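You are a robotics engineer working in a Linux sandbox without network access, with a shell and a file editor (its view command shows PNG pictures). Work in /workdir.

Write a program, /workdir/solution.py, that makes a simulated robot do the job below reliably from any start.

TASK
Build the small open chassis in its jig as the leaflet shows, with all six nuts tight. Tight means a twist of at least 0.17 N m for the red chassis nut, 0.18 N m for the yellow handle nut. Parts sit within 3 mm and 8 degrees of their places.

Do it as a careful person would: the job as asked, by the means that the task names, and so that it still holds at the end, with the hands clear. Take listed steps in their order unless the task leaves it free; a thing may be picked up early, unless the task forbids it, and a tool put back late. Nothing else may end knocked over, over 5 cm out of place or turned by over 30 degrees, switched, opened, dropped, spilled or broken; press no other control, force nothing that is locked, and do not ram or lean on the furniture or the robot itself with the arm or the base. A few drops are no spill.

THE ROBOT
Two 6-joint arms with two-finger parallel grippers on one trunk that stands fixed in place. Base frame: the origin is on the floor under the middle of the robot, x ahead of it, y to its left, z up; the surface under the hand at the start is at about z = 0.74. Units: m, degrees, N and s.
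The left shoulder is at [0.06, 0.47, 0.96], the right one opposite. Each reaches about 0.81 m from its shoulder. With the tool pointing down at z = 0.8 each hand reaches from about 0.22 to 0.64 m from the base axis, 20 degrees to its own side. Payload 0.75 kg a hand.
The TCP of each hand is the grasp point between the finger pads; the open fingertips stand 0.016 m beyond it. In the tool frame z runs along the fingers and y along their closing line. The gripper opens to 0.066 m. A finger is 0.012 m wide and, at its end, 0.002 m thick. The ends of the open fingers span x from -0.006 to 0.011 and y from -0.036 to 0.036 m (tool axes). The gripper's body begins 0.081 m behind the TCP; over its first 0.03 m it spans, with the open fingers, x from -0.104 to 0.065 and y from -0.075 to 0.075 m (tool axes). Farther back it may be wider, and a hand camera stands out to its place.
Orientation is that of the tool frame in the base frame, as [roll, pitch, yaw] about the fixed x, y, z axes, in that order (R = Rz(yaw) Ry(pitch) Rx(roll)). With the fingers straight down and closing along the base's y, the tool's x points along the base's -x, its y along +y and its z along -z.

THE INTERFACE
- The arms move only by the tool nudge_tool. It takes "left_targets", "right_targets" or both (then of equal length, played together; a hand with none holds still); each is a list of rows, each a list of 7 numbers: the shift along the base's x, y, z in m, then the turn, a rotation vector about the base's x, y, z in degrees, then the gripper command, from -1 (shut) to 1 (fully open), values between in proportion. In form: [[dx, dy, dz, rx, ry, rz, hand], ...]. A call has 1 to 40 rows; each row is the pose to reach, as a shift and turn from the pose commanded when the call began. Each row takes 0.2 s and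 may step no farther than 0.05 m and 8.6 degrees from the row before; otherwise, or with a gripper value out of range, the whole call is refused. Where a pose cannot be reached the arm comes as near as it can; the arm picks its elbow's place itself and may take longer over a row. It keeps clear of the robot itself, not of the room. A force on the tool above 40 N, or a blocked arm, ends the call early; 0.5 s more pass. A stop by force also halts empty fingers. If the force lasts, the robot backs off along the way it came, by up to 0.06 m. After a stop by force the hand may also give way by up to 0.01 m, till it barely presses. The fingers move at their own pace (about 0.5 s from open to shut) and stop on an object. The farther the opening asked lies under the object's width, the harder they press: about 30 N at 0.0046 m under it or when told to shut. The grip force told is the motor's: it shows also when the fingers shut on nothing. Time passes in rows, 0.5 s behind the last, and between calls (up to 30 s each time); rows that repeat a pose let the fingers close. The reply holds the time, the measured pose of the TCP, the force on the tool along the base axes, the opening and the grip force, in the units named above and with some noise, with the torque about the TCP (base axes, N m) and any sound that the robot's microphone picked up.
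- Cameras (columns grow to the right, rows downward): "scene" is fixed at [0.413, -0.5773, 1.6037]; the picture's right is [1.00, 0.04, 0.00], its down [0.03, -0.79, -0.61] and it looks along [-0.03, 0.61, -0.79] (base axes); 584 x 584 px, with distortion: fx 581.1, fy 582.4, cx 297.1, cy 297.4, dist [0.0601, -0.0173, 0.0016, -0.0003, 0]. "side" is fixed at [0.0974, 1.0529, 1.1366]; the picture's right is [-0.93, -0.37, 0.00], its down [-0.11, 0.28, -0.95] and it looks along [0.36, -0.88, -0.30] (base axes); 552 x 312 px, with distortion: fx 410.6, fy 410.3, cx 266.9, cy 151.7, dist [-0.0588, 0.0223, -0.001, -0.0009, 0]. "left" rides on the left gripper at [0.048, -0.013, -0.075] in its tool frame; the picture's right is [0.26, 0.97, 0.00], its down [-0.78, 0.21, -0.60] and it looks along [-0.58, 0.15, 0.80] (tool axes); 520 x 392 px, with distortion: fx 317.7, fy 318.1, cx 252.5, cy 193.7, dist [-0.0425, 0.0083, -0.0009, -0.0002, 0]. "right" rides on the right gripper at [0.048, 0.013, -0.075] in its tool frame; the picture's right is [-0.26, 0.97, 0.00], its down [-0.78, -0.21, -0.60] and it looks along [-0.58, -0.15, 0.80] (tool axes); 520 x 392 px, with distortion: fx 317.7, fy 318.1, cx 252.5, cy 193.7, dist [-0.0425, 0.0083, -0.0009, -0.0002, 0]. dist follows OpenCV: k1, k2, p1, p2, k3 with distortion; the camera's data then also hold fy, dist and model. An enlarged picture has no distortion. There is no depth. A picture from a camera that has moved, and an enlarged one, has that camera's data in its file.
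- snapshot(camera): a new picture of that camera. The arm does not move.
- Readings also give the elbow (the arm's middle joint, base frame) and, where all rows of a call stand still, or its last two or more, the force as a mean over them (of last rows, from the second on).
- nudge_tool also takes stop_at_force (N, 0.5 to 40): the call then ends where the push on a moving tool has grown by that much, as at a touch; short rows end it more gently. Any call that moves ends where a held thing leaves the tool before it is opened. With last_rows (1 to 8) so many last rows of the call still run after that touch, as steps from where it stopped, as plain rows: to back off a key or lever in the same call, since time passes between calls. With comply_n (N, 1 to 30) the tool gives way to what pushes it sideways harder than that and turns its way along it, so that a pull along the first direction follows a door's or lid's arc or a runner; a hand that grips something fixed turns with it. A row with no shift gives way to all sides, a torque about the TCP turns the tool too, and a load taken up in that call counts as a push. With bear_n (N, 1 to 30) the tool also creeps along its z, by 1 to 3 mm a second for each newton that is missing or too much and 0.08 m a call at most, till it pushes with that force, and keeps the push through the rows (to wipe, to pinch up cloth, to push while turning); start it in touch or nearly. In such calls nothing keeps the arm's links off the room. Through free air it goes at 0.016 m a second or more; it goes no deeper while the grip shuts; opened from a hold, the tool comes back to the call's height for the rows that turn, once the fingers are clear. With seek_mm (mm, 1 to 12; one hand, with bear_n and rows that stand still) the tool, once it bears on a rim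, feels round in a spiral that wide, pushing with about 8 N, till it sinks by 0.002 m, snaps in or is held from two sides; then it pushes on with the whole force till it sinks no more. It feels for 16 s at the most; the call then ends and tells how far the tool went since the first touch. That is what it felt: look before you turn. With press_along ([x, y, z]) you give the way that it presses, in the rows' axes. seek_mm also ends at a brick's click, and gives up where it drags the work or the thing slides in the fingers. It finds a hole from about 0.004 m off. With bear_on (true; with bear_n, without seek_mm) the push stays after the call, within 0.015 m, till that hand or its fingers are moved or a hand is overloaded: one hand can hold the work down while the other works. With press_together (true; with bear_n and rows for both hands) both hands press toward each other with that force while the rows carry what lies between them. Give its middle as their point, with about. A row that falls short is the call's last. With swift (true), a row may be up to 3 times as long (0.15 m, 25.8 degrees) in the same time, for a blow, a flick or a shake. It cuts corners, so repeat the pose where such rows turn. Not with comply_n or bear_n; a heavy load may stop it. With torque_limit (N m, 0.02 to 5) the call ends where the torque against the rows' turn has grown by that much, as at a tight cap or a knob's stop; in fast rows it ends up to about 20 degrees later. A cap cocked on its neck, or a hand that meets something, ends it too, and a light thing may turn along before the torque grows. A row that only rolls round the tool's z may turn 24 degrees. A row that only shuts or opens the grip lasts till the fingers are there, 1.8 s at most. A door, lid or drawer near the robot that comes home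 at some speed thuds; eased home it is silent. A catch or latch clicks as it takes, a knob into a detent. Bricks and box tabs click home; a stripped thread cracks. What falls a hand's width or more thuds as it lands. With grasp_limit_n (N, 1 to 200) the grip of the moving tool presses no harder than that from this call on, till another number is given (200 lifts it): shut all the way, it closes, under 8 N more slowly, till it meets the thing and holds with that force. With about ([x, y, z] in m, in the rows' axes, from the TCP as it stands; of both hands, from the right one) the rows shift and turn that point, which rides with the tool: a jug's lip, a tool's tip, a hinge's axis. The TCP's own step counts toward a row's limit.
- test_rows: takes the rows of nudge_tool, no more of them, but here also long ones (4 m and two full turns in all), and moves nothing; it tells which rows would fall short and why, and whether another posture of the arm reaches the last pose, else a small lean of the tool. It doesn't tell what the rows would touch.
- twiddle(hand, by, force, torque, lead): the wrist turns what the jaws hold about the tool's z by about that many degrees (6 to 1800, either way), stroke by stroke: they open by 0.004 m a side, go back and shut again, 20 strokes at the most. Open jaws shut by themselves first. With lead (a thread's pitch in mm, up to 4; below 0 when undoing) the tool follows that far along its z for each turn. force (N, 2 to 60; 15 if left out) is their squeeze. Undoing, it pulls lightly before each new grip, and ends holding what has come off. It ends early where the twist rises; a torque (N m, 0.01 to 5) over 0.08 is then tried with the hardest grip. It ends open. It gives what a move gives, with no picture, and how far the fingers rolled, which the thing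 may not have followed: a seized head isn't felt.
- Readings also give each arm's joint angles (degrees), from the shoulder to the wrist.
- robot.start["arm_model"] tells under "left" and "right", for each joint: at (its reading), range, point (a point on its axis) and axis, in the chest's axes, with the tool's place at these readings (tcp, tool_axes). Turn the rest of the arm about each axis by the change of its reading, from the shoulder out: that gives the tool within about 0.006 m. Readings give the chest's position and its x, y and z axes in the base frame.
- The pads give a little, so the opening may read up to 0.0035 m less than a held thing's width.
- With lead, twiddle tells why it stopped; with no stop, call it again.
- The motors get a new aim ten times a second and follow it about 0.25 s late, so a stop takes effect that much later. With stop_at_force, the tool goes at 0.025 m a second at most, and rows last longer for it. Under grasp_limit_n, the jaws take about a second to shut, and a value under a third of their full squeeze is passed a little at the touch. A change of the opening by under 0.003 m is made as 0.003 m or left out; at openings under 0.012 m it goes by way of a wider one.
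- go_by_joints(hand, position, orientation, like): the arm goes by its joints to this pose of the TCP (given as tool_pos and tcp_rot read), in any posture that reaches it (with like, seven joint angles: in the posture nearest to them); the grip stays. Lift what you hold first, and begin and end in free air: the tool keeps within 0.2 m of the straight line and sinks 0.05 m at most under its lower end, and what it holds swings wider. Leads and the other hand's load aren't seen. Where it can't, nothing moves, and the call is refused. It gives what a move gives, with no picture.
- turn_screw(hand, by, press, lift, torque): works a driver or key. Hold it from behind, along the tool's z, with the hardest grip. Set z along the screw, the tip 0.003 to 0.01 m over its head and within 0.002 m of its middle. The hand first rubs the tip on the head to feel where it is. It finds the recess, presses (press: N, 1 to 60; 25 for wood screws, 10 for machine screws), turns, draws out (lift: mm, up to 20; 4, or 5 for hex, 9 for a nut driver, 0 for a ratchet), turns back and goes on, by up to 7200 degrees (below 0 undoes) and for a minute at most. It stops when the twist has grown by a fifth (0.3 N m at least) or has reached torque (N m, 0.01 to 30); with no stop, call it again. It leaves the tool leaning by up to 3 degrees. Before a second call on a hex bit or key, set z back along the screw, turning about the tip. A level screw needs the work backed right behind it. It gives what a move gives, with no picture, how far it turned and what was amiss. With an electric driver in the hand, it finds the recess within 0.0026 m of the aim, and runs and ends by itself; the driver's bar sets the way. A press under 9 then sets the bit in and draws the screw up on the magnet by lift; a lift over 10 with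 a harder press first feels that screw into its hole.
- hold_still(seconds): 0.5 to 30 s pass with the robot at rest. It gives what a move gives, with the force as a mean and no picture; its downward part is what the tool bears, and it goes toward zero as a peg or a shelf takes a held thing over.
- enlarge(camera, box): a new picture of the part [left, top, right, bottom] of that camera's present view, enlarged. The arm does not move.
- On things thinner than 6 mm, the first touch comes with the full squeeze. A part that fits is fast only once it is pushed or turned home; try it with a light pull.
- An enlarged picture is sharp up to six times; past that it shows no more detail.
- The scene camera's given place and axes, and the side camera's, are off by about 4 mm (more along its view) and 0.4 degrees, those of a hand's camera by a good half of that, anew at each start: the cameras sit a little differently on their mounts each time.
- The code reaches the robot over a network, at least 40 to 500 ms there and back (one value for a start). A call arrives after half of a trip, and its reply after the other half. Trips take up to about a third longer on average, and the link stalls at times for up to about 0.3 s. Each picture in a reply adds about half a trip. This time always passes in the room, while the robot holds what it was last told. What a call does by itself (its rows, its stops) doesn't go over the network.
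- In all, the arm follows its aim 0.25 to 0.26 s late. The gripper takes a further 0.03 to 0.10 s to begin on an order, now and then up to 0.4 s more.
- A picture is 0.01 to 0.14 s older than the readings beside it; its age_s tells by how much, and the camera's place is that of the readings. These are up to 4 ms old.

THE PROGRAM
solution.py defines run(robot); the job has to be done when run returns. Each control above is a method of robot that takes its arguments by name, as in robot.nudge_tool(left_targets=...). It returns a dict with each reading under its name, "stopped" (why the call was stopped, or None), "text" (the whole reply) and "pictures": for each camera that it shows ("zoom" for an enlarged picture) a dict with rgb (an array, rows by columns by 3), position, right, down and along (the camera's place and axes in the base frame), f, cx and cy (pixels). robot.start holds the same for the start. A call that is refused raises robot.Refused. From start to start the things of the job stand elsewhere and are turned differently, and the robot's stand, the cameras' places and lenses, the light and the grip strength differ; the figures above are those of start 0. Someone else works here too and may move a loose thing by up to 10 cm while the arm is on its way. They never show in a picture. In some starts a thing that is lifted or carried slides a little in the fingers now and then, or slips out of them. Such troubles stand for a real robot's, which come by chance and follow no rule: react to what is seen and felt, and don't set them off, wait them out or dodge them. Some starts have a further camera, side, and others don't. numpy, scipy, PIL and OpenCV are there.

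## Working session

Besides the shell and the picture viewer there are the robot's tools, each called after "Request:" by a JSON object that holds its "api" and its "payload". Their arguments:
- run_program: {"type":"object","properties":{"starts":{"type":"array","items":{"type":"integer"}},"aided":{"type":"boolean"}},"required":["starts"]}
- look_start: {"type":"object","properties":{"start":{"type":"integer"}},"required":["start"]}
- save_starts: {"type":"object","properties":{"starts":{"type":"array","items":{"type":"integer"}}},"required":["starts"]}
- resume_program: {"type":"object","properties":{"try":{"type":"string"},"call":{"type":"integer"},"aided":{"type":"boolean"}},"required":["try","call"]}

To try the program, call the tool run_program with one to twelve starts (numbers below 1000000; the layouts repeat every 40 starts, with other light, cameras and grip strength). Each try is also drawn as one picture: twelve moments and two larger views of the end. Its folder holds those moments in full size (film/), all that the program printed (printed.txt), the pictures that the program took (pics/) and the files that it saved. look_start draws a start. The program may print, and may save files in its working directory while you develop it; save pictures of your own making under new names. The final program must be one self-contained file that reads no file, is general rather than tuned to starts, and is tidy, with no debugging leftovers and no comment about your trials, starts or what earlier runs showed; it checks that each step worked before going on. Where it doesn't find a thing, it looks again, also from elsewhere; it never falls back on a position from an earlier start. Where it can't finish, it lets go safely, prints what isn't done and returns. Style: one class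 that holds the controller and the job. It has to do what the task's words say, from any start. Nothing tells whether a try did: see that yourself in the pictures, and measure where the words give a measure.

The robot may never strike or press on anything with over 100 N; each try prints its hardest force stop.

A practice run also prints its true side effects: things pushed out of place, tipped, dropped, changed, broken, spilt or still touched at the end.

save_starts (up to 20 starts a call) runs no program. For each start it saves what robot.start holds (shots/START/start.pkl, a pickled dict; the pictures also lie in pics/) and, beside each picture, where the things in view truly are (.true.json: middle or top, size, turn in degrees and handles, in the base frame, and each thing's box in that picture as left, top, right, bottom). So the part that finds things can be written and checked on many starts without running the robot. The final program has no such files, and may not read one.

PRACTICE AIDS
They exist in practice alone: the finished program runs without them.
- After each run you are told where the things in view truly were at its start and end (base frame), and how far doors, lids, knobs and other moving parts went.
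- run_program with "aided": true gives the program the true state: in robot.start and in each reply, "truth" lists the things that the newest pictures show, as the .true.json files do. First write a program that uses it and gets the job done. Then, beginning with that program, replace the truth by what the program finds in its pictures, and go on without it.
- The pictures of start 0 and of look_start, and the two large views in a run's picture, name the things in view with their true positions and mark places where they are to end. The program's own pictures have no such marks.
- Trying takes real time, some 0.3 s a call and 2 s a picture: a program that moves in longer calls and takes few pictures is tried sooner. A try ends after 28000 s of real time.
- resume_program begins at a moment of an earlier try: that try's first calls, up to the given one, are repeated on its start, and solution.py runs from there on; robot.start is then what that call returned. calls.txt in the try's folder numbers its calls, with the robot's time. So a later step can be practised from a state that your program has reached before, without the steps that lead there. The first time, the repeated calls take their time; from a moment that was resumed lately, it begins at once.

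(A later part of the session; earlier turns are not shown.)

```bash
cd /workdir; awk '$1>=1186 && $1<=1295' runs/036_start170/log.txt | grep -v "DUMP\|measured\|carrier\[" | sed 's/  */ /g' | cut -c1-135; ls runs/036_start170/state_12*
```

```text
1187 2050s travel right [67.4 57.8 50.1 -18.4 24.4 13.4] [0.2 0.0 0.0 0.1 0.1 -0.1] 0.3s
1190 2050s fit98 red m=0.47 n=98 d [4.4 -2.9 -2.0 -4.8 2.0 0.1] sd [0.2 0.3 0.1 0.4 0.5 2.0] eyes [0.5, 0.59, 0.61] [0.1 -1.1 0.9 -0.6 
1190 2050s fit99 red m=0.47 n=98 d [1.7 -5.2 -1.9 -0.7 0.8 0.1] sd [0.2 0.3 0.1 0.4 0.5 2.0] eyes [0.51, 0.6, 0.62] [0.2 0.2 0.3 -0.3 -
1207 2075s settle 17 q3 55 [-0.3 1.1 4.6 -1.6 0.7 1.0]
1210 2075s fit100 red m=0.50 n=107 d [-0.3 -0.6 -0.3 0.3 -0.6 -0.0] sd [0.1 0.2 0.1 0.4 0.4 1.9] eyes [0.49, 0.63, 0.61] [-0.6 0.5 -0.8
1212 2078s settle 2 q3 55 [0.3 1.2 6.0 -0.7 -0.2 0.8]
1216 2080s fit101 red m=0.50 n=103 d [-0.1 0.2 -0.2 -0.2 -0.0 0.1] sd [0.1 0.2 0.1 0.4 0.5 1.9] eyes [0.51, 0.67, 0.61] [-0.3 0.6 -0.2 
1216 2080s fit102 red m=0.50 n=103 d [1.9 -5.5 -2.2 -0.2 0.3 -0.0] sd [0.1 0.2 0.1 0.4 0.5 1.9] eyes [0.52, 0.67, 0.61] [-0.0 0.1 0.0 -
1220 2089s fit103 red m=0.48 n=99 d [0.4 -0.4 -0.2 0.2 0.2 0.3] sd [0.2 0.2 0.1 0.4 0.5 2.0] eyes [0.51, 0.66, 0.61] [0.2 0.2 -0.1 -0.1
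1220 2089s fit104 red m=0.43 n=92 d [1.2 -2.7 -1.1 0.4 -0.5 -0.0] sd [0.2 0.2 0.1 0.4 0.5 2.0] eyes [0.49, 0.66, 0.61] [-0.1 0.4 0.0 -0
1221 2101s wriggled
1225 2102s fit105 red m=0.49 n=100 d [0.8 -3.1 -1.0 -0.5 1.0 0.3] sd [0.1 0.2 0.1 0.4 0.4 2.0] eyes [0.52, 0.67, 0.61] [0.0 -0.4 0.3 0.
1225 2102s fit106 red m=0.50 n=101 d [1.9 -5.7 -2.3 0.1 0.5 0.2] sd [0.1 0.2 0.1 0.4 0.4 2.0] eyes [0.52, 0.67, 0.61] [0.0 -0.0 0.0 -0.
1227 2122s wriggled
1231 2123s fit107 red m=0.49 n=103 d [-0.1 0.0 -0.0 -0.4 -0.1 0.1] sd [0.1 0.2 0.1 0.4 0.5 2.0] eyes [0.51, 0.66, 0.61] [-0.1 0.2 -0.4 
1231 2123s fit108 red m=0.50 n=103 d [1.9 -5.5 -2.2 0.1 0.3 0.1] sd [0.1 0.2 0.1 0.4 0.5 2.0] eyes [0.51, 0.66, 0.61] [-0.1 0.1 0.0 0.0
1234 2150s wriggled
1238 2151s fit109 red m=0.50 n=101 d [-0.1 -0.3 0.1 -0.4 -0.3 0.1] sd [0.2 0.2 0.1 0.4 0.5 2.0] eyes [0.55, 0.64, 0.6] [0.2 0.1 -0.1 0.
1238 2151s fit110 red m=0.50 n=103 d [1.9 -5.3 -2.1 -0.0 0.2 -0.0] sd [0.2 0.2 0.1 0.4 0.4 2.0] eyes [0.55, 0.64, 0.6] [0.0 -0.2 0.1 0.
1243 2161s fit111 red m=0.03 n=11 d [0.9 1.5 1.9 0.3 0.2 0.0] sd [0.5 0.5 0.2 1.4 1.5 2.0] eyes [0.38, 0.57, 0.58] [-1.3 -0.2 0.9 0.4 0
1243 2161s SETBACK RuntimeError('the cameras do not see the red nut where it should be') < next_step:2352 next_step:2189 deliver:2315 d
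1247 2177s travel right [-60.0 -35.0 125.0 0.0 80.0 0.0] [0.4 -0.5 0.4 -0.3 -0.3 0.3] 0.5s
1250 2190s travel left [-50.1 17.1 75.2 12.6 105.5 35.8] [0.1 -0.0 0.3 -0.2 -0.1 0.0] 0.4s
1253 2190s SURVEY [379.6 194.7 808.6] missing {} 17s
1254 2207s PLAN red left cost 2.2 w 24.0 tip [0.0 0.0 6.4] lean 5 from [-110.6 128.8 -4.3 -0.8 -0.3 20.1] to [-59.7 90.2 62.6 0.0 0.0 0
1255 2211s travel left [-46.2 4.0 113.0 4.8 73.4 18.1] [-0.2 0.3 -0.5 0.2 0.2 -0.2] 0.2s
1259 2216s travel left [-44.0 21.2 114.1 3.2 49.6 16.0] [-0.0 0.1 -0.4 -0.1 0.4 0.1] 0.2s
1260 2216s fit112 red m=0.31 n=52 d [-0.0 -0.4 -0.0 -0.0 -0.0 -8.7] sd [0.2 0.2 0.0 0.0 0.0 1.9] eyes [0.35] [-0.8 0.6 1.7 0.0 0.1 0.0]
1262 2220s settle 1 q3 115 [2.1 -1.5 5.1 -0.3 -0.5 0.3]
1265 2225s picked gap 22.4 sq 28.5 tips in part [-0.4 1.3 6.4]
1267 2230s travel left [-41.7 26.2 95.3 0.5 64.6 -8.8] [0.1 -0.1 0.2 0.0 -0.4 0.0] 0.2s
1270 2230s fit113 red m=0.43 n=94 d [-1.5 0.7 1.3 -2.0 1.4 -0.3] sd [0.1 0.2 0.1 0.6 0.6 1.9] eyes [0.57, 0.61, 0.6] [0.6 0.2 -1.3 0.1 
1270 2230s fit114 red m=0.44 n=96 d [0.1 -0.1 -0.0 -0.0 0.2 0.0] sd [0.1 0.2 0.1 0.6 0.6 1.9] eyes [0.57, 0.61, 0.6] [0.1 -0.1 0.1 0.0 
1271 2239s settle 1 q3 96 [1.3 -1.2 6.4 -1.3 -0.1 -0.3]
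1274 2239s fit115 red m=0.44 n=97 d [0.1 0.4 -0.1 1.4 0.0 0.5] sd [0.1 0.2 0.1 0.7 0.5 1.9] eyes [0.59, 0.61, 0.61] [-0.0 0.5 0.3 -0.1 
1274 2239s fit116 red m=0.45 n=101 d [0.0 0.0 0.0 0.1 -0.3 0.1] sd [0.1 0.2 0.1 0.6 0.5 1.9] eyes [0.59, 0.61, 0.61] [-0.1 0.1 -0.1 -0.
1276 2249s settle 2 q3 95 [1.3 -1.3 5.6 1.9 -0.1 -0.2]
1279 2249s fit117 red m=0.44 n=91 d [0.1 0.0 0.0 0.2 0.2 0.1] sd [0.1 0.2 0.1 0.6 0.5 1.9] eyes [0.58, 0.62, 0.61] [0.2 0.0 0.2 -0.0 0.
1279 2249s fit118 red m=0.45 n=94 d [0.0 -0.0 0.0 0.0 -0.1 -0.1] sd [0.1 0.2 0.1 0.6 0.5 1.9] eyes [0.58, 0.62, 0.61] [-0.0 -0.0 0.0 0.
1279 2249s settle 0 q3 96 [1.4 -1.0 5.6 2.1 0.0 0.3]
1283 2256s fit119 red m=0.46 n=101 d [-0.1 0.0 -0.1 -0.4 -0.0 0.0] sd [0.1 0.2 0.1 0.6 0.5 1.9] eyes [0.59, 0.62, 0.6] [-0.1 0.2 -0.0 -
1283 2256s fit120 red m=0.46 n=101 d [0.0 -0.0 0.0 -0.1 -0.2 -0.1] sd [0.1 0.2 0.1 0.6 0.5 1.9] eyes [0.6, 0.62, 0.6] [-0.0 0.1 0.0 -0.
1287 2264s fit121 red m=0.46 n=92 d [0.4 -0.4 0.0 -1.1 -0.7 0.1] sd [0.1 0.2 0.1 0.7 0.5 1.9] eyes [0.61, 0.62, 0.59] [0.4 -0.4 -0.1 0.
1287 2264s fit122 red m=0.46 n=92 d [0.1 0.0 -0.2 0.5 0.2 0.2] sd [0.1 0.2 0.1 0.7 0.5 1.9] eyes [0.61, 0.62, 0.59] [-0.0 -0.1 0.0 0.0 
1292 2275s fit123 red m=0.47 n=234 d [0.0 -0.1 -3.8 0.4 -0.2 0.3] sd [0.1 0.1 0.1 0.3 0.3 1.4] eyes [0.55, 0.62, 0.6] [-0.2 -0.4 -0.8 0
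1292 2275s DELIVERED red [-59.7 89.9 64.8 -0.0 0.0 45.3] True
1293 2278s STROKES left lean 0 -243 315
1294 2284s travel left [-42.5 20.6 100.6 1.9 59.4 -0.2] [0.0 0.0 -0.1 0.0 -0.0 -0.2] 0.2s
runs/036_start170/state_121_329.7_-15.pkl
runs/036_start170/state_1244_2163.7_90.pkl
runs/036_start170/state_1254_2207.0_-50.pkl
runs/036_start170/state_1266_2226.0_-44.pkl
runs/036_start170/state_1293_2277.5_-42.pkl
```

```bash
cd /workdir && ls && ls src && wc -l src/* && ls runs | tail -20 && cat e10.py && cat expbase.py
```

```text
__pycache__
a1.py
build.py
cal1.py
cal2.py
cal3.py
dbg.py
dev.py
devtools.py
dimfit.py
dimparts.py
dims.py
dimshapes.py
dimviews.pkl
e10.py
e11.py
e12.py
e13.py
e14.py
e15.py
e16.py
e17.py
e18.py
ed.py
exp1.py
exp2.py
exp3.py
exp4.py
exp5.py
exp6.py
exp7.py
exp8.py
exp9.py
expbase.py
fing.py
jigs.pkl
joined.py
kin0.py
lag1.py
lag2.py
lag3.py
lag4.py
lag5.py
lag6.py
lg.sh
n1.py
n2.py
n3.py
o1.py
p1.py
p2.py
p3.py
p4.py
p5.py
p6.py
p7.py
pics
pulls.py
q1.py
q2.py
r1.py
r10.py
r11.py
r12.py
r13.py
r14.py
r15.py
r16.py
r2.py
r3.py
r4.py
r5.py
r6.py
r7.py
r8.py
r9.py
rect.py
runs
s1.py
s2.py
s3.py
s4.py
s5.py
shots
sk.py
smoke.py
solution.py
src
src_old1
src_old2
src_old3
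src_old4
src_spin
st.py
start0
t1.py
t2.py
t3.py
util.py
v1.py
v2.py
v3.py
a_geom.py
b_shapes.py
c_parts.py
d_vision.py
d_vision2.py
e_arm.py
f1_motion.py
f2_seeing.py
f2b_survey.py
f3_planning.py
f4_handling.py
f5_nuts.py
f6_job.py
    87 src/a_geom.py
   133 src/b_shapes.py
   193 src/c_parts.py
   260 src/d_vision.py
    94 src/d_vision2.py
   202 src/e_arm.py
   240 src/f1_motion.py
   130 src/f2_seeing.py
   154 src/f2b_survey.py
   196 src/f3_planning.py
   299 src/f4_handling.py
   142 src/f5_nuts.py
   111 src/f6_job.py
  2241 total
034_start129
034_start132
034_start134
034_start135
034_start137
034_start138
034_start139
034_start50
036_start160
036_start161
036_start162
036_start165
036_start166
036_start167
036_start170
036_start172
036_start174
036_start177
036_start178
036_start179
def run(robot):
    go(robot,MAXSET=8)
import traceback, copy
def f1(v): return '['+' '.join('%.1f'%x for x in np.ravel(v))+']'
class Stop(Exception): pass
class X(ChassisBuilder):
    ncall=0; told=[]; nfit=0; save=True; now=0; nset=0; truth=[]; until=None; MAXSET=8; recheck=False; TMAX=4700; checked=[]
    def say(s,*a): log(f'{s.ncall:4d} {s.now:5.0f}s',*a)
    def read(s,r):
        super().read(r); s.now=r['time_s']
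        if s.save:
            with open('replies.pkl','ab') as f: pickle.dump((s.ncall,{k:v for k,v in r.items() if k not in('pictures','truth','arm_model')}),f)
        if s.ncall and r['stopped']: s.say('STOPPED',r['stopped'][:300])
        new=[l[:200] for l in r.get('text','').split('\n') if not l.startswith(('left_','right_','time_s','chest','moved','held still')) and (l[:14] not in s.told or 'ound' in l or 'heard' in l)]
        if new and s.ncall: s.say('TEXT',new); s.told=s.told+[l[:14] for l in new]
    def call(s,name,**a):
        if s.now>s.TMAX: raise Stop()
        s.ncall+=1; return super().call(name,**a)
    def look(s,*a,**k):
        s.ncall+=1; return super().look(*a,**k)
    def rel(s,p,ref=None):
        ref=s.jig.pose if ref is None else ref
        return f1(difference(p,ref)*U6)
    def fit(s,views,movers,start=3*MM):
        b=[m.pose for m,_ in movers]; e=[v.eye.pose for v in views]; t=time.process_time()
        sets=super().fit(views,movers,start); s.nfit+=1
        if movers:
            m=movers[0][0]
            s.say(f'    fit{s.nfit} {m.kind} m={m.match:.2f} n={m.seen:.0f} d',s.rel(m.pose,b[0]),'sd',f1(np.sqrt(np.diag(m.covariance))*U6),'eyes',[round(float(v.eye.match),2) for v in views],s.rel(views[0].eye.pose,e[0]),f'{time.process_time()-t:.1f}s')
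        if s.save: tile([overlay(v,sets) for v in views],3,f'fit{s.nfit:03d}.jpg')
        return sets
    def measure(s,a,part,goal,thorough=False):
        s.flush()
        r=super().measure(a,part,goal,thorough)
        d=difference(part.pose,goal); d[5]=wrap(yaw_of(part.pose)-yaw_of(goal),2*np.pi/KINDS[part.kind].turns)
        d[3:5]=(goal[:3,:3]@np.cross(EZ,goal[:3,:3].T@part.pose[:3,2]))[:2]
        s.say('   measured',part.kind,f1(d*U6),'F',f1(a.force),'gap %.1f'%(a.gap*1e3)); return r
    def settle(s,a,f,g,*x,**k):
        n=s.ncall; super().settle(a,f,g,*x,**k); s.say('    settle',s.ncall-n,'q3 %.0f'%(a.q[2]/DEG),s.rel(a.tool@f,g))
    def travel(s,a,goal,gap=None):
        t=time.process_time(); super().travel(a,goal,gap); s.say('  travel',a.hand,f1(goal/DEG),f1((a.q-goal)/DEG),f'{time.process_time()-t:.1f}s')
    def plan(s,name):
        t=time.process_time(); c=super().plan(name)
        s.say('PLAN',name,c.arm.hand,'cost %.1f'%c.cost,'w',c.width*1e3,'tip',f1(apply(c.grasp,FINGERTIP)*1e3),'lean %.0f'%(np.arccos(-c.grasp[2,2])/DEG),'from',s.rel(c.source.where),'to',s.rel(c.target.where),'relay' if c.target.place is None else '',f'{time.process_time()-t:.1f}s'); return c
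    def pick(s,c):
        super().pick(c); s.say(' picked gap %.1f'%(c.arm.gap*1e3),'sq',c.arm.squeeze,'tips in part',f1(apply(inverse(c.arm.grasp),FINGERTIP)*1e3))
    def deliver(s,a):
        p=a.held; super().deliver(a); s.say('DELIVERED',p.kind,s.rel(p.pose),p.place is not None)
    def best_strokes(s,n):
        b=super().best_strokes(n); s.say('STROKES',b.arm.hand,'lean %.0f'%(b.lean/DEG),round(b.start/DEG),round(b.span/DEG)); return b
    felt=[]
    def flush(s):
        if s.felt: s.say('     felt',' '.join(s.felt)); s.felt=[]
    def swing(s,st,c,a,b,**k):
        z=apply(st.arm.tool,EZ*13*MM)[2]; t=super().swing(st,c,a,b,**k); z1=apply(st.arm.tool,EZ*13*MM)[2]
        if b>a: s.felt=s.felt+['%.1f/%.0f'%(st.arm.gap*1e3,t*100)+('(%.0f%+.1f)'%((z-c[2]-NUT_GRIP)*1e3,(z1-z)*1e3) if st.arm.grip<-0.99 else '')]
        if b<a and len(s.felt)>3 and s.pulling: s.flush()
        return t
    def let_go(s,st):
        z=apply(st.arm.tool,PAD)[2]; super().let_go(st); s.felt=s.felt+['o%.0f'%((apply(st.arm.tool,PAD)[2]-z)*1e3)]
    pulling=False
    def pull_tight(s,st,n):
        s.flush(); s.pulling=True
        try: r=super().pull_tight(st,n)
        finally: s.pulling=False; s.flush()
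        s.say('   PULLED',r); return r
    def tighten(s,n):
        super().tighten(n); s.say('TIGHT',n.kind,s.rel(n.pose))
    def survey(s,focus=None):
        t=time.process_time(); super().survey(focus)
        s.say('SURVEY',None if focus is None else f1(focus*1e3),'missing',{n:s.missing(n) for n in KINDS if s.missing(n)},f'{time.process_time()-t:.0f}s')
        s.say('   ',' '.join(f"{p.kind}{'*' if p.place is not None else ''}{f1(np.r_[difference(p.pose,s.jig.pose)[:3]*1e3,tilt_of(p.pose)/DEG])}" for p in s.parts))
    def report(s,e):
        tb=traceback.extract_tb(e.__traceback__)
        s.say('SETBACK',repr(e)[:300],'<',' '.join(f'{f.name}:{f.lineno}' for f in tb[1:] if f.name not in('call','read'))); s.nset+=1
        print(f'{s.ncall} {s.now:.0f}s',str(e)[:150])
        if s.nset>s.MAXSET: raise Stop()
    def next_step(s):
        s.dump()
        for k in ('red','yellow'):
            if s.recheck and k not in s.checked and not s.open_places(k) and all(p.tight for p in s.placed(k)):
                s.checked=s.checked+[k]; s.say('RECHECK',k)
                for p in sorted(s.placed(k),key=lambda p:s.remoteness(p.place))[-2 if k=='red' else -1:]: p.tight=False; p.tries=[]
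        if s.until and not s.open_places(s.until) and all(p.tight for p in s.placed() if KINDS[p.kind].nut): raise Stop()
        return super().next_step()
    def take_stock(s):
        s.dump(); super().take_stock()
    def dump(s):
        try: s.call('hold_still',seconds=0.5)
        except RuntimeError as e: s.say('dump',e)
        d={k:v for k,v in s.__dict__.items() if k not in('robot','nset','until','MAXSET')}
        for a in s.arms.values():
            if a.carry:
                for st in (a.carry.source,a.carry.target): st.scene=st.tools=st.reach=st.known=None
        for l in s.lenses.values(): l.rgb=l.rgb[...,:0]
        with open(f'state_{s.ncall}_{s.now:.1f}_{s.arms["left"].q[0]/DEG:.0f}.pkl','wb') as f:
            p=pickle.Pickler(f); ids={id(v):('shape',k) for k,v in SHAPES.items()}
            ids.update({id(pl):('place',n,k) for n,kind in KINDS.items() for k,pl in enumerate(kind.places)})
            p.persistent_id=lambda o: ids.get(id(o)); p.dump(d)
        s.say('DUMP')
    @classmethod
    def load(cls,robot,path):
        s=cls.__new__(cls); u=pickle.Unpickler(open(path,'rb'))
        u.persistent_load=lambda k: SHAPES[k[1]] if k[0]=='shape' else KINDS[k[1]].places[k[2]]
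        s.__dict__.update(u.load()); s.robot=robot
        s.inspected=getattr(s,"inspected",{n for n in KINDS if not s.open_places(n)})
        return s
    @classmethod
    def open(cls,robot):
        t=robot.start['time_s']
        if t<1: return cls(robot)
        c=sorted(glob.glob('/workdir/runs/*/state_*_*_*.pkl'),key=lambda f:abs(float(f.split('_')[-2])-t))
        best=None
        for f in c[:6]:
            s=cls.load(robot,f); q=[a.q for a in s.arms.values()]; ChassisBuilder.read(s,robot.start)
            e=max(np.abs(a.q-b).max() for a,b in zip(s.arms.values(),q))/DEG+abs(float(f.split('_')[-2])-t)
            if best is None or e<best[0]: best=(e,s,f)
        log('RESUMED',best[2],best[0]); return best[1]
def go(robot,cls=None,**k):
    s=(cls or X).open(robot); s.__dict__.update(k)
    try: s.build()
    except Stop: print('stopped early')
    except Exception: log(traceback.format_exc()); print(traceback.format_exc()[-600:])
    s.say('END cpu %.0f'%time.process_time()); print('end',s.ncall,s.now,len(s.placed()),sum(p.tight for p in s.placed()))
def _meeting(s,g):
    m=ChassisBuilder.meeting(s,g); s.say('MEETING',m and ('%.1f'%m.cost,f1(m.source.posture/DEG),f1(s.joints_to(m.arm,m.take)/DEG),f1(apply(m.grasp,FINGERTIP)*1e3))); return m
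def _sight_part(s,a,part,doubt):
    t=a.tool; ChassisBuilder.sight_part(s,a,part,doubt); s.say('  sighted',s.rel(a.tool,t))
def _close_in(s,a,tool,tol):
    n,t=s.ncall,a.tool
    try: ChassisBuilder.close_in(s,a,tool,tol)
    finally:
        if s.ncall>n: s.felt=s.felt+[f'C{s.ncall-n}'+f1((t-tool)[:3,3]*1e3).replace(' ',',')]
X.meeting,X.sight_part,X.close_in=_meeting,_sight_part,_close_in
def _inspect(s,name):
    g=globals(); old=g['agreement']; out=[]
    def spy(*a,**k): r=old(*a,**k); out.append('%.2f'%r); return r
    g['agreement']=spy
    try: ChassisBuilder.inspect(s,name)
    finally: g['agreement']=old; s.say('INSPECT',name,len(s.eyes),*out)
def _wriggle(s,*a):
    s.flush(); ChassisBuilder.wriggle(s,*a); s.say('    wriggled')
X.inspect,X.wriggle=_inspect,_wriggle
```

```bash
cd /workdir && cat src/a_geom.py src/c_parts.py src/f2_seeing.py
```

```text
"""Builds the small open chassis in its jig with two soft arms that are guided by their cameras."""
import contextlib
import functools
import itertools
from types import SimpleNamespace as Record

import cv2
import numpy as np
from scipy.spatial.transform import Rotation

MM = 1e-3
DEG = np.pi / 180
EX, EY, EZ = np.eye(3)
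HANDS = ("left", "right")


# ---------------------------------------------------------------- poses

def rot_x(a):
    c, s = np.cos(a), np.sin(a)
    return np.array([[1, 0, 0], [0, c, -s], [0, s, c]])


def rot_y(a):
    c, s = np.cos(a), np.sin(a)
    return np.array([[c, 0, s], [0, 1, 0], [-s, 0, c]])


def rot_z(a):
    c, s = np.cos(a), np.sin(a)
    return np.array([[c, -s, 0], [s, c, 0], [0, 0, 1]])


def pose(position=(0, 0, 0), rotation=None):
    result = np.eye(4)
    result[:3, 3] = position
    if rotation is not None:
        result[:3, :3] = rotation
    return result


def inverse(a):
    return np.linalg.inv(a)


def apply(a, points):
    return np.asarray(points) @ a[:3, :3].T + a[:3, 3]


def difference(a, b):
    """Shift and rotation vector, in world axes, that lead from pose b to pose a."""
    return np.r_[a[:3, 3] - b[:3, 3], Rotation.from_matrix(a[:3, :3] @ b[:3, :3].T).as_rotvec()]


def moved(a, step):
    """Pose a after a shift and a turn about its own origin, both in world axes."""
    return pose(a[:3, 3] + step[:3], cv2.Rodrigues(np.asarray(step[3:], float))[0] @ a[:3, :3])


def raised(a, height):
    return pose(a[:3, 3] + EZ * height, a[:3, :3])


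def between(a, b, share):
    return moved(a, difference(b, a) * share)


def yaw_of(a):
    return np.arctan2(a[1, 0], a[0, 0])


def tilt_of(a):
    return np.arccos(np.clip(a[2, 2], -1, 1))


def wrap(angle, period=2 * np.pi):
    return (angle + period / 2) % period - period / 2


def unit(v):
    return v / np.maximum(np.linalg.norm(v, axis=-1, keepdims=True), 1e-12)


def norm(v):
    return np.linalg.norm(v, axis=-1)


# ---------------------------------------------------------------- the kit (mm; a part's origin is under its middle)

JIG_TOP, FOOT_TOP, STUD_TOP, RAIL, PEG_TOP, POST_TOP, UPRIGHT, COLLAR = 7.4, 14.3, 67.0, 20.0, 29.7, 102.8, 60.0, 4.0


def draw_jig():
    shape = new_shape()
    add_rounded_block(shape, 90, 125, 0, JIG_TOP, 8, 1, WOOD)
    for x, y in itertools.product((-60, 60), (-90, 90)):
        add_prism(shape, rectangle(x - 16.4, x + 16.4, y - 16.4, y + 16.4), JIG_TOP, JIG_TOP + 5, solid=False,
                  rim=(0.5, 0.7), uprights=0.5)
        add_solid(shape, rectangle(x - 16.4, x + 16.4, y - 16.4, y + 16.4), 0, JIG_TOP + 4.4)
    for y in (-114, 114):
        add_mark(shape, ring(0, y, 4.5, 24), JIG_TOP + 0.5, paint=ANY)
    return finish(shape)


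def draw_foot():
    shape = new_shape()
    add_rounded_block(shape, 12, 12, 2.8, FOOT_TOP, 2, 1.3, ANY, foot=1.0)
    add_rounded_block(shape, 12, 12, 0, 2.8, 2, 0.01, BLACK)
    add_stud(shape, 0, 2.97, FOOT_TOP, STUD_TOP, 0.9)
    return finish(shape)


def draw_rail(half):
    shape = new_shape()
    add_prism(shape, rectangle(20 - half, half - 20, -10, 10), 0, RAIL, BLACK, skip=(1, 3), rim=(0.3, 0.7))
    for k in (-1, 1):
        add_prism(shape, rectangle(*sorted((k * (half - 20), k * half)), -10, 10), 0, RAIL, rim=(0.5, 1))
        add_hole(shape, k * (half - 10), 3.3, 0, RAIL)
    return shape


def draw_long_rail():
    shape = draw_rail(100)
    for x in (-35, 35):
        add_stud(shape, x, 2.35, RAIL, PEG_TOP, 0.8)
    return finish(shape)


def draw_cross_rail():
    shape = draw_rail(70)
    add_stud(shape, 0, 2.4, RAIL, POST_TOP, 0.8)
    for k in (-1, 1):
        add_prism(shape, rectangle(*sorted((k * 10.3, k * 13)), -9.4, 9.4), RAIL, 26.5, rim=(0.3, 0.3), uprights=0.3)
    return finish(shape)


def draw_upright():
    shape = new_shape()
    turns = [rot_z(k * 90 * DEG) for k in range(4)]
    quarter = np.array([[10, -9], [10, -3.5], [2.8, -1], [2.8, 1], [10, 3.5], [10, 9]])
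    add_prism(shape, np.vstack([quarter @ turn[:2, :2].T for turn in turns]), 0, UPRIGHT, solid=False, rim=(0.3, 1.5),
              uprights=0.3)
    for turn in turns:
        add_solid(shape, [[1, 2.8], [2.8, 1], [10, 3.5], [10, 9], [9, 10], [3.5, 10]], 0, UPRIGHT, pose(rotation=turn))
    add_solid(shape, rectangle(-4, 4, -4, 4), 0, UPRIGHT)
    bore = np.array([[2.87, -1.43], [2.87, 1.43]])
    add_mark(shape, np.vstack([bore @ turn[:2, :2].T for turn in turns]), UPRIGHT, weight=1.5)
    return finish(shape)


def draw_carrier():
    shape = new_shape()
    add_prism(shape, rectangle(-70, 70, -9, 9), 0, 9, BLUE, rim=(0.7, 1))
    for k in (-1, 1):
        add_hole(shape, k * 60, 3.1, 0, 9)
        add_prism(shape, ring(k * 38, 0, 3.5, 6), 9, 16, rim=(0.5, 0.5), uprights=0.5)
    return finish(shape)


def draw_handle():
    shape = new_shape()
    for k in (-1, 1):
        add_prism(shape, rectangle(*sorted((k * 79, k * 101)), -10, 10), 0, 10, ORANGE, skip=(2 + k,), rim=(0.7, 1))
        add_hole(shape, k * 90, 3.45, 0, 10)
        add_prism(shape, rectangle(*sorted((k * 64, k * 79)), -8, 8), 0, 10, ORANGE, skip=(1, 3), rim=(0.7, 0.7))
        slope = pose([k * 48.3, 0, 17.6], rot_y(k * np.arctan2(25.2, 31.9)))
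        add_prism(shape, rectangle(-20.3, 20.3, -8, 8), -5, 5, ORANGE, slope, skip=(1, 3), rim=(0.1, 0.1))
    add_prism(shape, rectangle(-32.4, 32.4, -8, 8), 25.2, 35.2, ORANGE, skip=(1, 3), rim=(0.3, 0.3))
    return finish(shape)


def draw_nut(radius, height, paint):
    shape = new_shape()
    add_prism(shape, ring(0, 0, radius, 48), COLLAR, height, paint, solid=False, rim=(0.7, 1), uprights=0)
    add_flanks(shape, 0, radius + 0.3, COLLAR, height, paint, 0.5)
    add_flanks(shape, 0, 5, 0, COLLAR, paint, 0.3)
    add_mark(shape, ring(0, 0, 5, 24), 0, -1, 0.7, ANY)
    add_hole(shape, 0, 3.3, 0, height)
    return finish(shape)


def draw_leaflet():
    shape = new_shape()
    add_prism(shape, rectangle(0, 302, -212, 212), -3, 0, frame=pose(rotation=rot_y(-60 * DEG)), rim=(0, 1), uprights=0)
    add_solid(shape, [[2, 0], [190, 0], [153, 260]], -212, 212, pose(rotation=rot_x(90 * DEG)))
    return finish(shape, 8 * MM)


def draw_bench():
    """The table and the wall behind it, round the jig that is screwed to it."""
    shape = new_shape()
    add_solid(shape, rectangle(-232, 312, -1200, 1200), -100, 0)
    add_solid(shape, rectangle(305, 500, -1200, 1200), -100, 1000)
    return finish(shape, 1.0)


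def draw_stand():
    """The plate that carries the arms, in the base frame."""
    shape = new_shape()
    add_solid(shape, rectangle(-200, 172, -620, 620), 600, 842)
    return finish(shape, 1.0)


SHAPES = dict(leaflet=draw_leaflet(), bench=draw_bench(), stand=draw_stand(),
              jig=draw_jig(), foot=draw_foot(), long=draw_long_rail(), cross=draw_cross_rail(), upright=draw_upright(),
              carrier=draw_carrier(), handle=draw_handle(), red=draw_nut(11.6, 15, RED), yellow=draw_nut(14.5, 15.8, YELLOW))


def new_body(kind, where):
    return Record(kind=kind, shape=SHAPES[kind], pose=where, place=None, tight=False, tries=[])


def new_hold(width, tip, spots=(0,), yaws=(0,), cost=0.0, roll=0, level=0):
    """A way to hold a part: over a width, at one of the spots along it, with the fingertips at the height tip.
    For a part that has rolled about its length, this height counts from the given level in the part."""
    return Record(width=width * MM, tip=tip * MM, spots=np.array(spots) * MM, cost=cost, toppled=roll > 0,
                  yaws=np.add.outer((0, 180) if roll else 0, yaws).ravel() * DEG, frame=pose(EZ * level * MM, rot_x(-roll * DEG)))


def new_kind(name, title, paint, core, turns, holes, pegs, seat, meet, places, yaw, rolls, holds):
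    """core: the height of a point amid its paint. turns: in how many ways it looks the same. Its holes meet what
    they go over at the height meet and end at seat; its pegs take later parts; its places are in the jig's frame.
    Its rests are the ways it can lie, upright first and then rolled about its length."""
    rests = []
    for roll in (0, *rolls):
        turned = pose(rotation=rot_x(roll * DEG))
        turned[:3, 3] = -apply(turned, EZ * core * MM) * [1, 1, 0] - EZ * apply(turned, SHAPES[name].cloud)[:, 2].min()
        rests.append(Record(pose=turned, turns=1 if roll % 180 else turns))
    return Record(title=title, paint=paint, core=EZ * core * MM, turns=turns, holds=holds, rests=rests, nut=turns > 4,
                  lever=max(holes[-1], 15 * (turns == 4)) * MM,
                  holes=np.outer(holes, EX) * MM, pegs=np.outer(pegs, EX) * MM, depth=(meet - seat) * MM,
                  places=[pose(np.array([x, y, seat]) * MM, rot_z(yaw * DEG)) for x, y in places])


CORNERS = [(60, 90), (60, -90), (-60, 90), (-60, -90)]
FLANKS, ENDS, BAYS = [(60, 0), (-60, 0)], [(0, 90), (0, -90)], [(0, 35), (0, -35)]
ROUND = range(0, 180, 15)
FOOT_SEAT = 8.25
LONG_SEAT = FOOT_SEAT + FOOT_TOP
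CROSS_SEAT = LONG_SEAT + RAIL
STUD_TIP, PEG_TIP, POST_TIP = FOOT_SEAT + STUD_TOP, LONG_SEAT + PEG_TOP, CROSS_SEAT + POST_TOP
FRAME_TOP = CROSS_SEAT + RAIL
HANDLE_SEAT = FRAME_TOP + UPRIGHT
SHELVES = [("foot", LONG_SEAT), ("long", CROSS_SEAT), ("cross", FRAME_TOP), ("carrier", CROSS_SEAT + 9), ("red", FRAME_TOP + 15)]
KINDS = dict(
    foot=new_kind("foot", "foot", ANY, 7, 4, [0], [0], FOOT_SEAT, JIG_TOP + 4, CORNERS, 0, (90, 100), [
        new_hold(24, 7.5), new_hold(6, 25, yaws=range(0, 90, 15), cost=1), new_hold(24, -5, yaws=[90], roll=90, level=7)]),
    long=new_kind("long", "long rail", BLACK, 10, 2, [-90, 90], [-35, 35], LONG_SEAT, STUD_TIP, FLANKS, 90, (90, 45), [
        new_hold(20, 6, range(-90, 91, 15)), new_hold(5, 21, (-35, 35), ROUND, 9),
        *(new_hold(width, -4, (-80, -60, 0, 60, 80), roll=roll, level=10) for width, roll in ((28, 45), (20, 90)))]),
    cross=new_kind("cross", "cross rail", BLACK, 10, 2, [-60, 60], [0], CROSS_SEAT, STUD_TIP, ENDS, 0, (92, 70, 40), [
        new_hold(20, 6, range(-60, 61, 10)), new_hold(5, 40, [0], ROUND, 5),
        *(new_hold(width, -4, (-55, -35, 35, 55), roll=roll, level=10) for width, roll in ((28, 45), (20, 90)))]),
    red=new_kind("red", "red nut", RED, 9, 24, [0], [], FRAME_TOP, STUD_TIP, CORNERS, 0, (90, 30, 180), [
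        new_hold(24, 6), new_hold(24, -6, yaws=[90], roll=90, level=9), new_hold(24, -1, roll=180, level=9)]),
    carrier=new_kind("carrier", "board carrier", BLUE, 4.5, 2, [-60, 60], [], CROSS_SEAT, PEG_TIP, BAYS, 0, (90, 45, 130, 180), [
        new_hold(18, 2.5, range(-60, 61, 10)), new_hold(6.5, 9.5, (-38, 38), ROUND, 4),
        *(new_hold(9 if roll == 90 else 18, -5, (-55, -20, 0, 20, 55), roll=roll, level=4.5) for roll in (45, 90, 130, 180))]),
    upright=new_kind("upright", "upright", ANY, 30, 4, [0], [], FRAME_TOP, POST_TIP, ENDS, 0, (90,), [
        new_hold(20, 44), *(new_hold(20, -6, yaws=[90], cost=level / 20, roll=90, level=level) for level in (15, 30, 45))]),
    handle=new_kind("handle", "handle", ORANGE, 30, 2, [-90, 90], [], HANDLE_SEAT, POST_TIP, [(0, 0)], 90, (92, 60, 30, 180), [
        new_hold(16, 24, range(-24, 25, 8)), new_hold(10, -4, (-90, -72, 72, 90), roll=90, level=5),
        *(new_hold(width, tip, (-20, 20), roll=roll, level=30) for width, tip, roll in ((18, -7, 45), (10, -4, 90), (16, -2, 180)))]),
    yellow=new_kind("yellow", "yellow nut", YELLOW, 9, 24, [0], [], HANDLE_SEAT + 10, POST_TIP, ENDS, 0, (90, 23, 180), [
        new_hold(30, 6), new_hold(30, -7, yaws=[90], roll=90, level=10), new_hold(30, -1, roll=180, level=10)]))


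def like_turns(name):
    """The turns about its upright axis that leave a part looking the same."""
    return np.array([pose(rotation=rot_z(2 * np.pi * k / KINDS[name].turns)) for k in range(KINDS[name].turns)])


def is_toppled(part):
    return bool(tilt_of(part.pose) > (45 if KINDS[part.kind].turns > 2 else 25) * DEG)


def core_of(part):
    return apply(part.pose, KINDS[part.kind].core)


    # ------------------------------------------------------------ seeing

    def other(self, arm):
        return self.arms[HANDS[arm.hand == "left"]]

    def arm_bodies(self, arm, q=None, gap=None):
        """The gripper, its camera, the upper arm and the forearm."""
        upper, fore, tool = (arm.base @ frame for frame in links(self.bent(arm.errors, arm.q if q is None else q)))
        shapes = draw_gripper(round((arm.gap if gap is None else gap) / MM)), CAMERA_SHAPES[arm.hand], *LINK_SHAPES
        return [Record(shape=shape, pose=frame, blur=2 * MM) for shape, frame in zip(shapes, (tool, tool, upper, fore))]

    def screens(self):
        """The robot, as far as it can hide things."""
        return [body for arm in self.arms.values() for body in self.arm_bodies(arm)]

    def eye_of(self, camera):
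        if camera in self.eyes:
            return self.eyes[camera]
        arm = self.arms[camera]
        return Record(pose=arm.tool @ arm.mount, q=arm.q, doubt=in_space(1.5 * MM, 0.25 * DEG))

    def window(self, camera, eye, points, margin):
        """The box of a camera's picture that holds the points with a margin round them, or None."""
        lens = self.lenses[camera]
        size = np.array(lens.rgb.shape[1::-1])
        pixels, depth = project(Record(eye=eye, f=lens.f, centre=lens.centre), points)
        room = (margin * lens.f / depth)[:, None]
        low, high = np.maximum((pixels - room).min(0), 0), np.minimum((pixels + room).max(0), size)
        if (high - low).min() < 8:
            return None
        span = np.ceil(size * np.clip(((high - low) / size).max(), 1 / 6, 1))
        corner = np.clip((low + high - span) / 2, 0, size - span).round()
        return [int(v) for v in (*corner, *(corner + span))]

    def look(self, camera, points=None, margin=0.01, eye=None):
        """A new view from a camera, enlarged to the points if there are any."""
        eye = eye or self.eye_of(camera)
        whole = [0, 0, *self.lenses[camera].rgb.shape[1::-1]]
        box = whole if points is None else self.window(camera, eye, np.reshape(points, (-1, 3)), margin) or whole
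        picture = next(iter(self.robot.enlarge(camera=camera, box=box)["pictures"].values()))
        if camera in self.arms:
            arm = self.arms[camera]
            tool = inverse(arm.shoulder) @ camera_pose(picture) @ inverse(arm.given_mount)
            arm.q = arm.q + np.linalg.lstsq(np.vstack([jacobian(arm.q), 0.02 * np.eye(6)]),
                                            np.r_[difference(tool, forward(arm.q)), np.zeros(6)], rcond=None)[0]
            self.update_tool(arm)
            eye.pose, eye.q = arm.tool @ arm.mount, arm.q
        return make_view(picture, eye, self.screens())

    def find_jig(self, camera):
        """Looks for the wooden plate; its pose then is the frame that all else is measured in."""
        xs, ys = np.arange(0.2, 0.8, 0.004), np.arange(-0.45, 0.55, 0.004)
        image, valid = plan_view(self.look(camera), TABLE + JIG_TOP * MM, xs, ys)
        wood = (paint_match(WOOD, image) * valid).astype(np.float32)
        score = cv2.boxFilter(wood, -1, (61, 43)) * 2.4 - cv2.boxFilter(wood, -1, (73, 55)) * 1.6
        i, j = np.unravel_index(score.argmax(), score.shape)
        guess = pose([xs[i], ys[j], TABLE])
        view = self.look(camera, box_corners(new_body("jig", guess)), 0.03)
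        tries = [new_body("jig", guess @ pose(shift, rot_z(yaw * DEG)))
                 for yaw in (0, -8, 8) for shift in level_grid((-0.02, 0, 0.02), (-0.02, 0, 0.02))]
        for jig in tries:
            fit_edges([view], [jig], [(jig, jig.pose, on_table(0.02, 0.2))], start=8 * MM)
        return max(tries, key=lambda jig: jig.match)

    def find_leaflet(self):
        """Fits the leaflet, which leans behind the jig and must not be touched."""
        views = [self.look(camera) for camera in self.eyes]
        tries = [new_body("leaflet", self.jig.pose @ pose(shift)) for shift in level_grid((0.11, 0.13), np.linspace(-0.08, 0.08, 11))]
        for leaflet in tries:
            fit_edges(views, [leaflet], [(leaflet, leaflet.pose, on_table(0.015, 1 * DEG))], start=8 * MM)
        self.leaflet = max(tries, key=lambda leaflet: leaflet.match)

    def calibrate_mount(self, arm):
        """Finds how the hand's camera truly sits, from the fingers' edges."""
        view, fingers = self.look(arm.hand), Record(shape=draw_gripper(round(arm.gap / MM, 1)), pose=np.eye(4))
        for shift in itertools.product((0, -4 * MM, 4 * MM), repeat=3):
            view.eye, view.screens = Record(pose=pose(shift) @ arm.given_mount), []
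            fit_edges([view], [fingers], [(view.eye, arm.given_mount, in_space(2.5 * MM, 0.15 * DEG))], start=2 * MM)
            if fingers.match > arm.mount_match:
                arm.mount, arm.mount_match = view.eye.pose, fingers.match

    def viewing_tool(self, arm, spot, distance, yaw, lean):
        """The tool pose whose camera sees a spot from a distance, a little above the middle of its picture."""
        turn = tool_turn(yaw, lean)
        return pose(spot - turn @ apply(arm.mount, unit(np.array([0, -0.2, 1])) * distance), turn)

    def sight_jig(self, arm, doubt):
        """Measures the hand's camera against the jig and learns the arm's errors from it."""
        view = self.look(arm.hand, box_corners(self.jig), doubt + 0.01)
        eye, expected = view.eye, view.eye.pose
        if doubt > 0.01:
            aim_roughly(view, self.jig, doubt)
        fit_edges([view], [self.jig], [(eye, expected, in_space(0.02, 0.1))], start=6 * MM)
        if eye.match > MATCHED:
            self.learn_sighting(arm, eye)

    def viewpoints(self, arm, spot, distances):
        """Postures, high and clear of the furniture, from which the hand's camera sees a spot; steep views first."""
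        heading, scene, postures = np.arctan2(*(spot - arm.base[:3, 3])[1::-1]), obstacles(self.furniture()), []
        for lean, yaw, distance in itertools.product(range(-20, 46, 10), (0, -20, 20, -40, 40, -60, 60), distances):
            q = self.joints_to(arm, self.viewing_tool(arm, spot, distance, heading + yaw * DEG, lean * DEG))
            if leeway(q) > 8 * DEG and self.lowest(arm, q) > 0.15 and clearance(self.moving_bodies(arm, q), scene, 0.06) > 0.05:
                postures.append(q)
        return np.array(postures)

    def calibrate_arm(self, arm):
        """Sights the jig from five postures that are as unlike as can be."""
        postures = self.viewpoints(arm, self.jig.pose[:3, 3], (0.25, 0.3, 0.36))
        apart = -norm(postures - postures.mean(0))
        for count in range(9):
            q = postures[apart.argmax()]
            apart = np.minimum(apart, norm(postures - q)) if count else norm(postures - q)
            if self.route(arm, q):
                self.travel(arm, q)
                if arm.mount_match < 0.6:
                    self.calibrate_mount(arm)
                self.sight_jig(arm, 0.04 if len(arm.sightings) < 2 else 8 * MM)
            if len(arm.sightings) >= 5:
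                return
        raise RuntimeError(f"the {arm.hand} hand's camera does not find the jig")

    def calibrate_eyes(self):
        """Measures the fixed cameras against the jig."""
        for camera, eye in self.eyes.items():
            view = self.look(camera, box_corners(self.jig), 0.03)
            if camera != "scene":
                aim_roughly(view, self.jig, 0.02)
            self.fit([view], [], 4 * MM)
            eye.doubt = eye.covariance + in_space(0.3 * MM, 0.02 * DEG)
```

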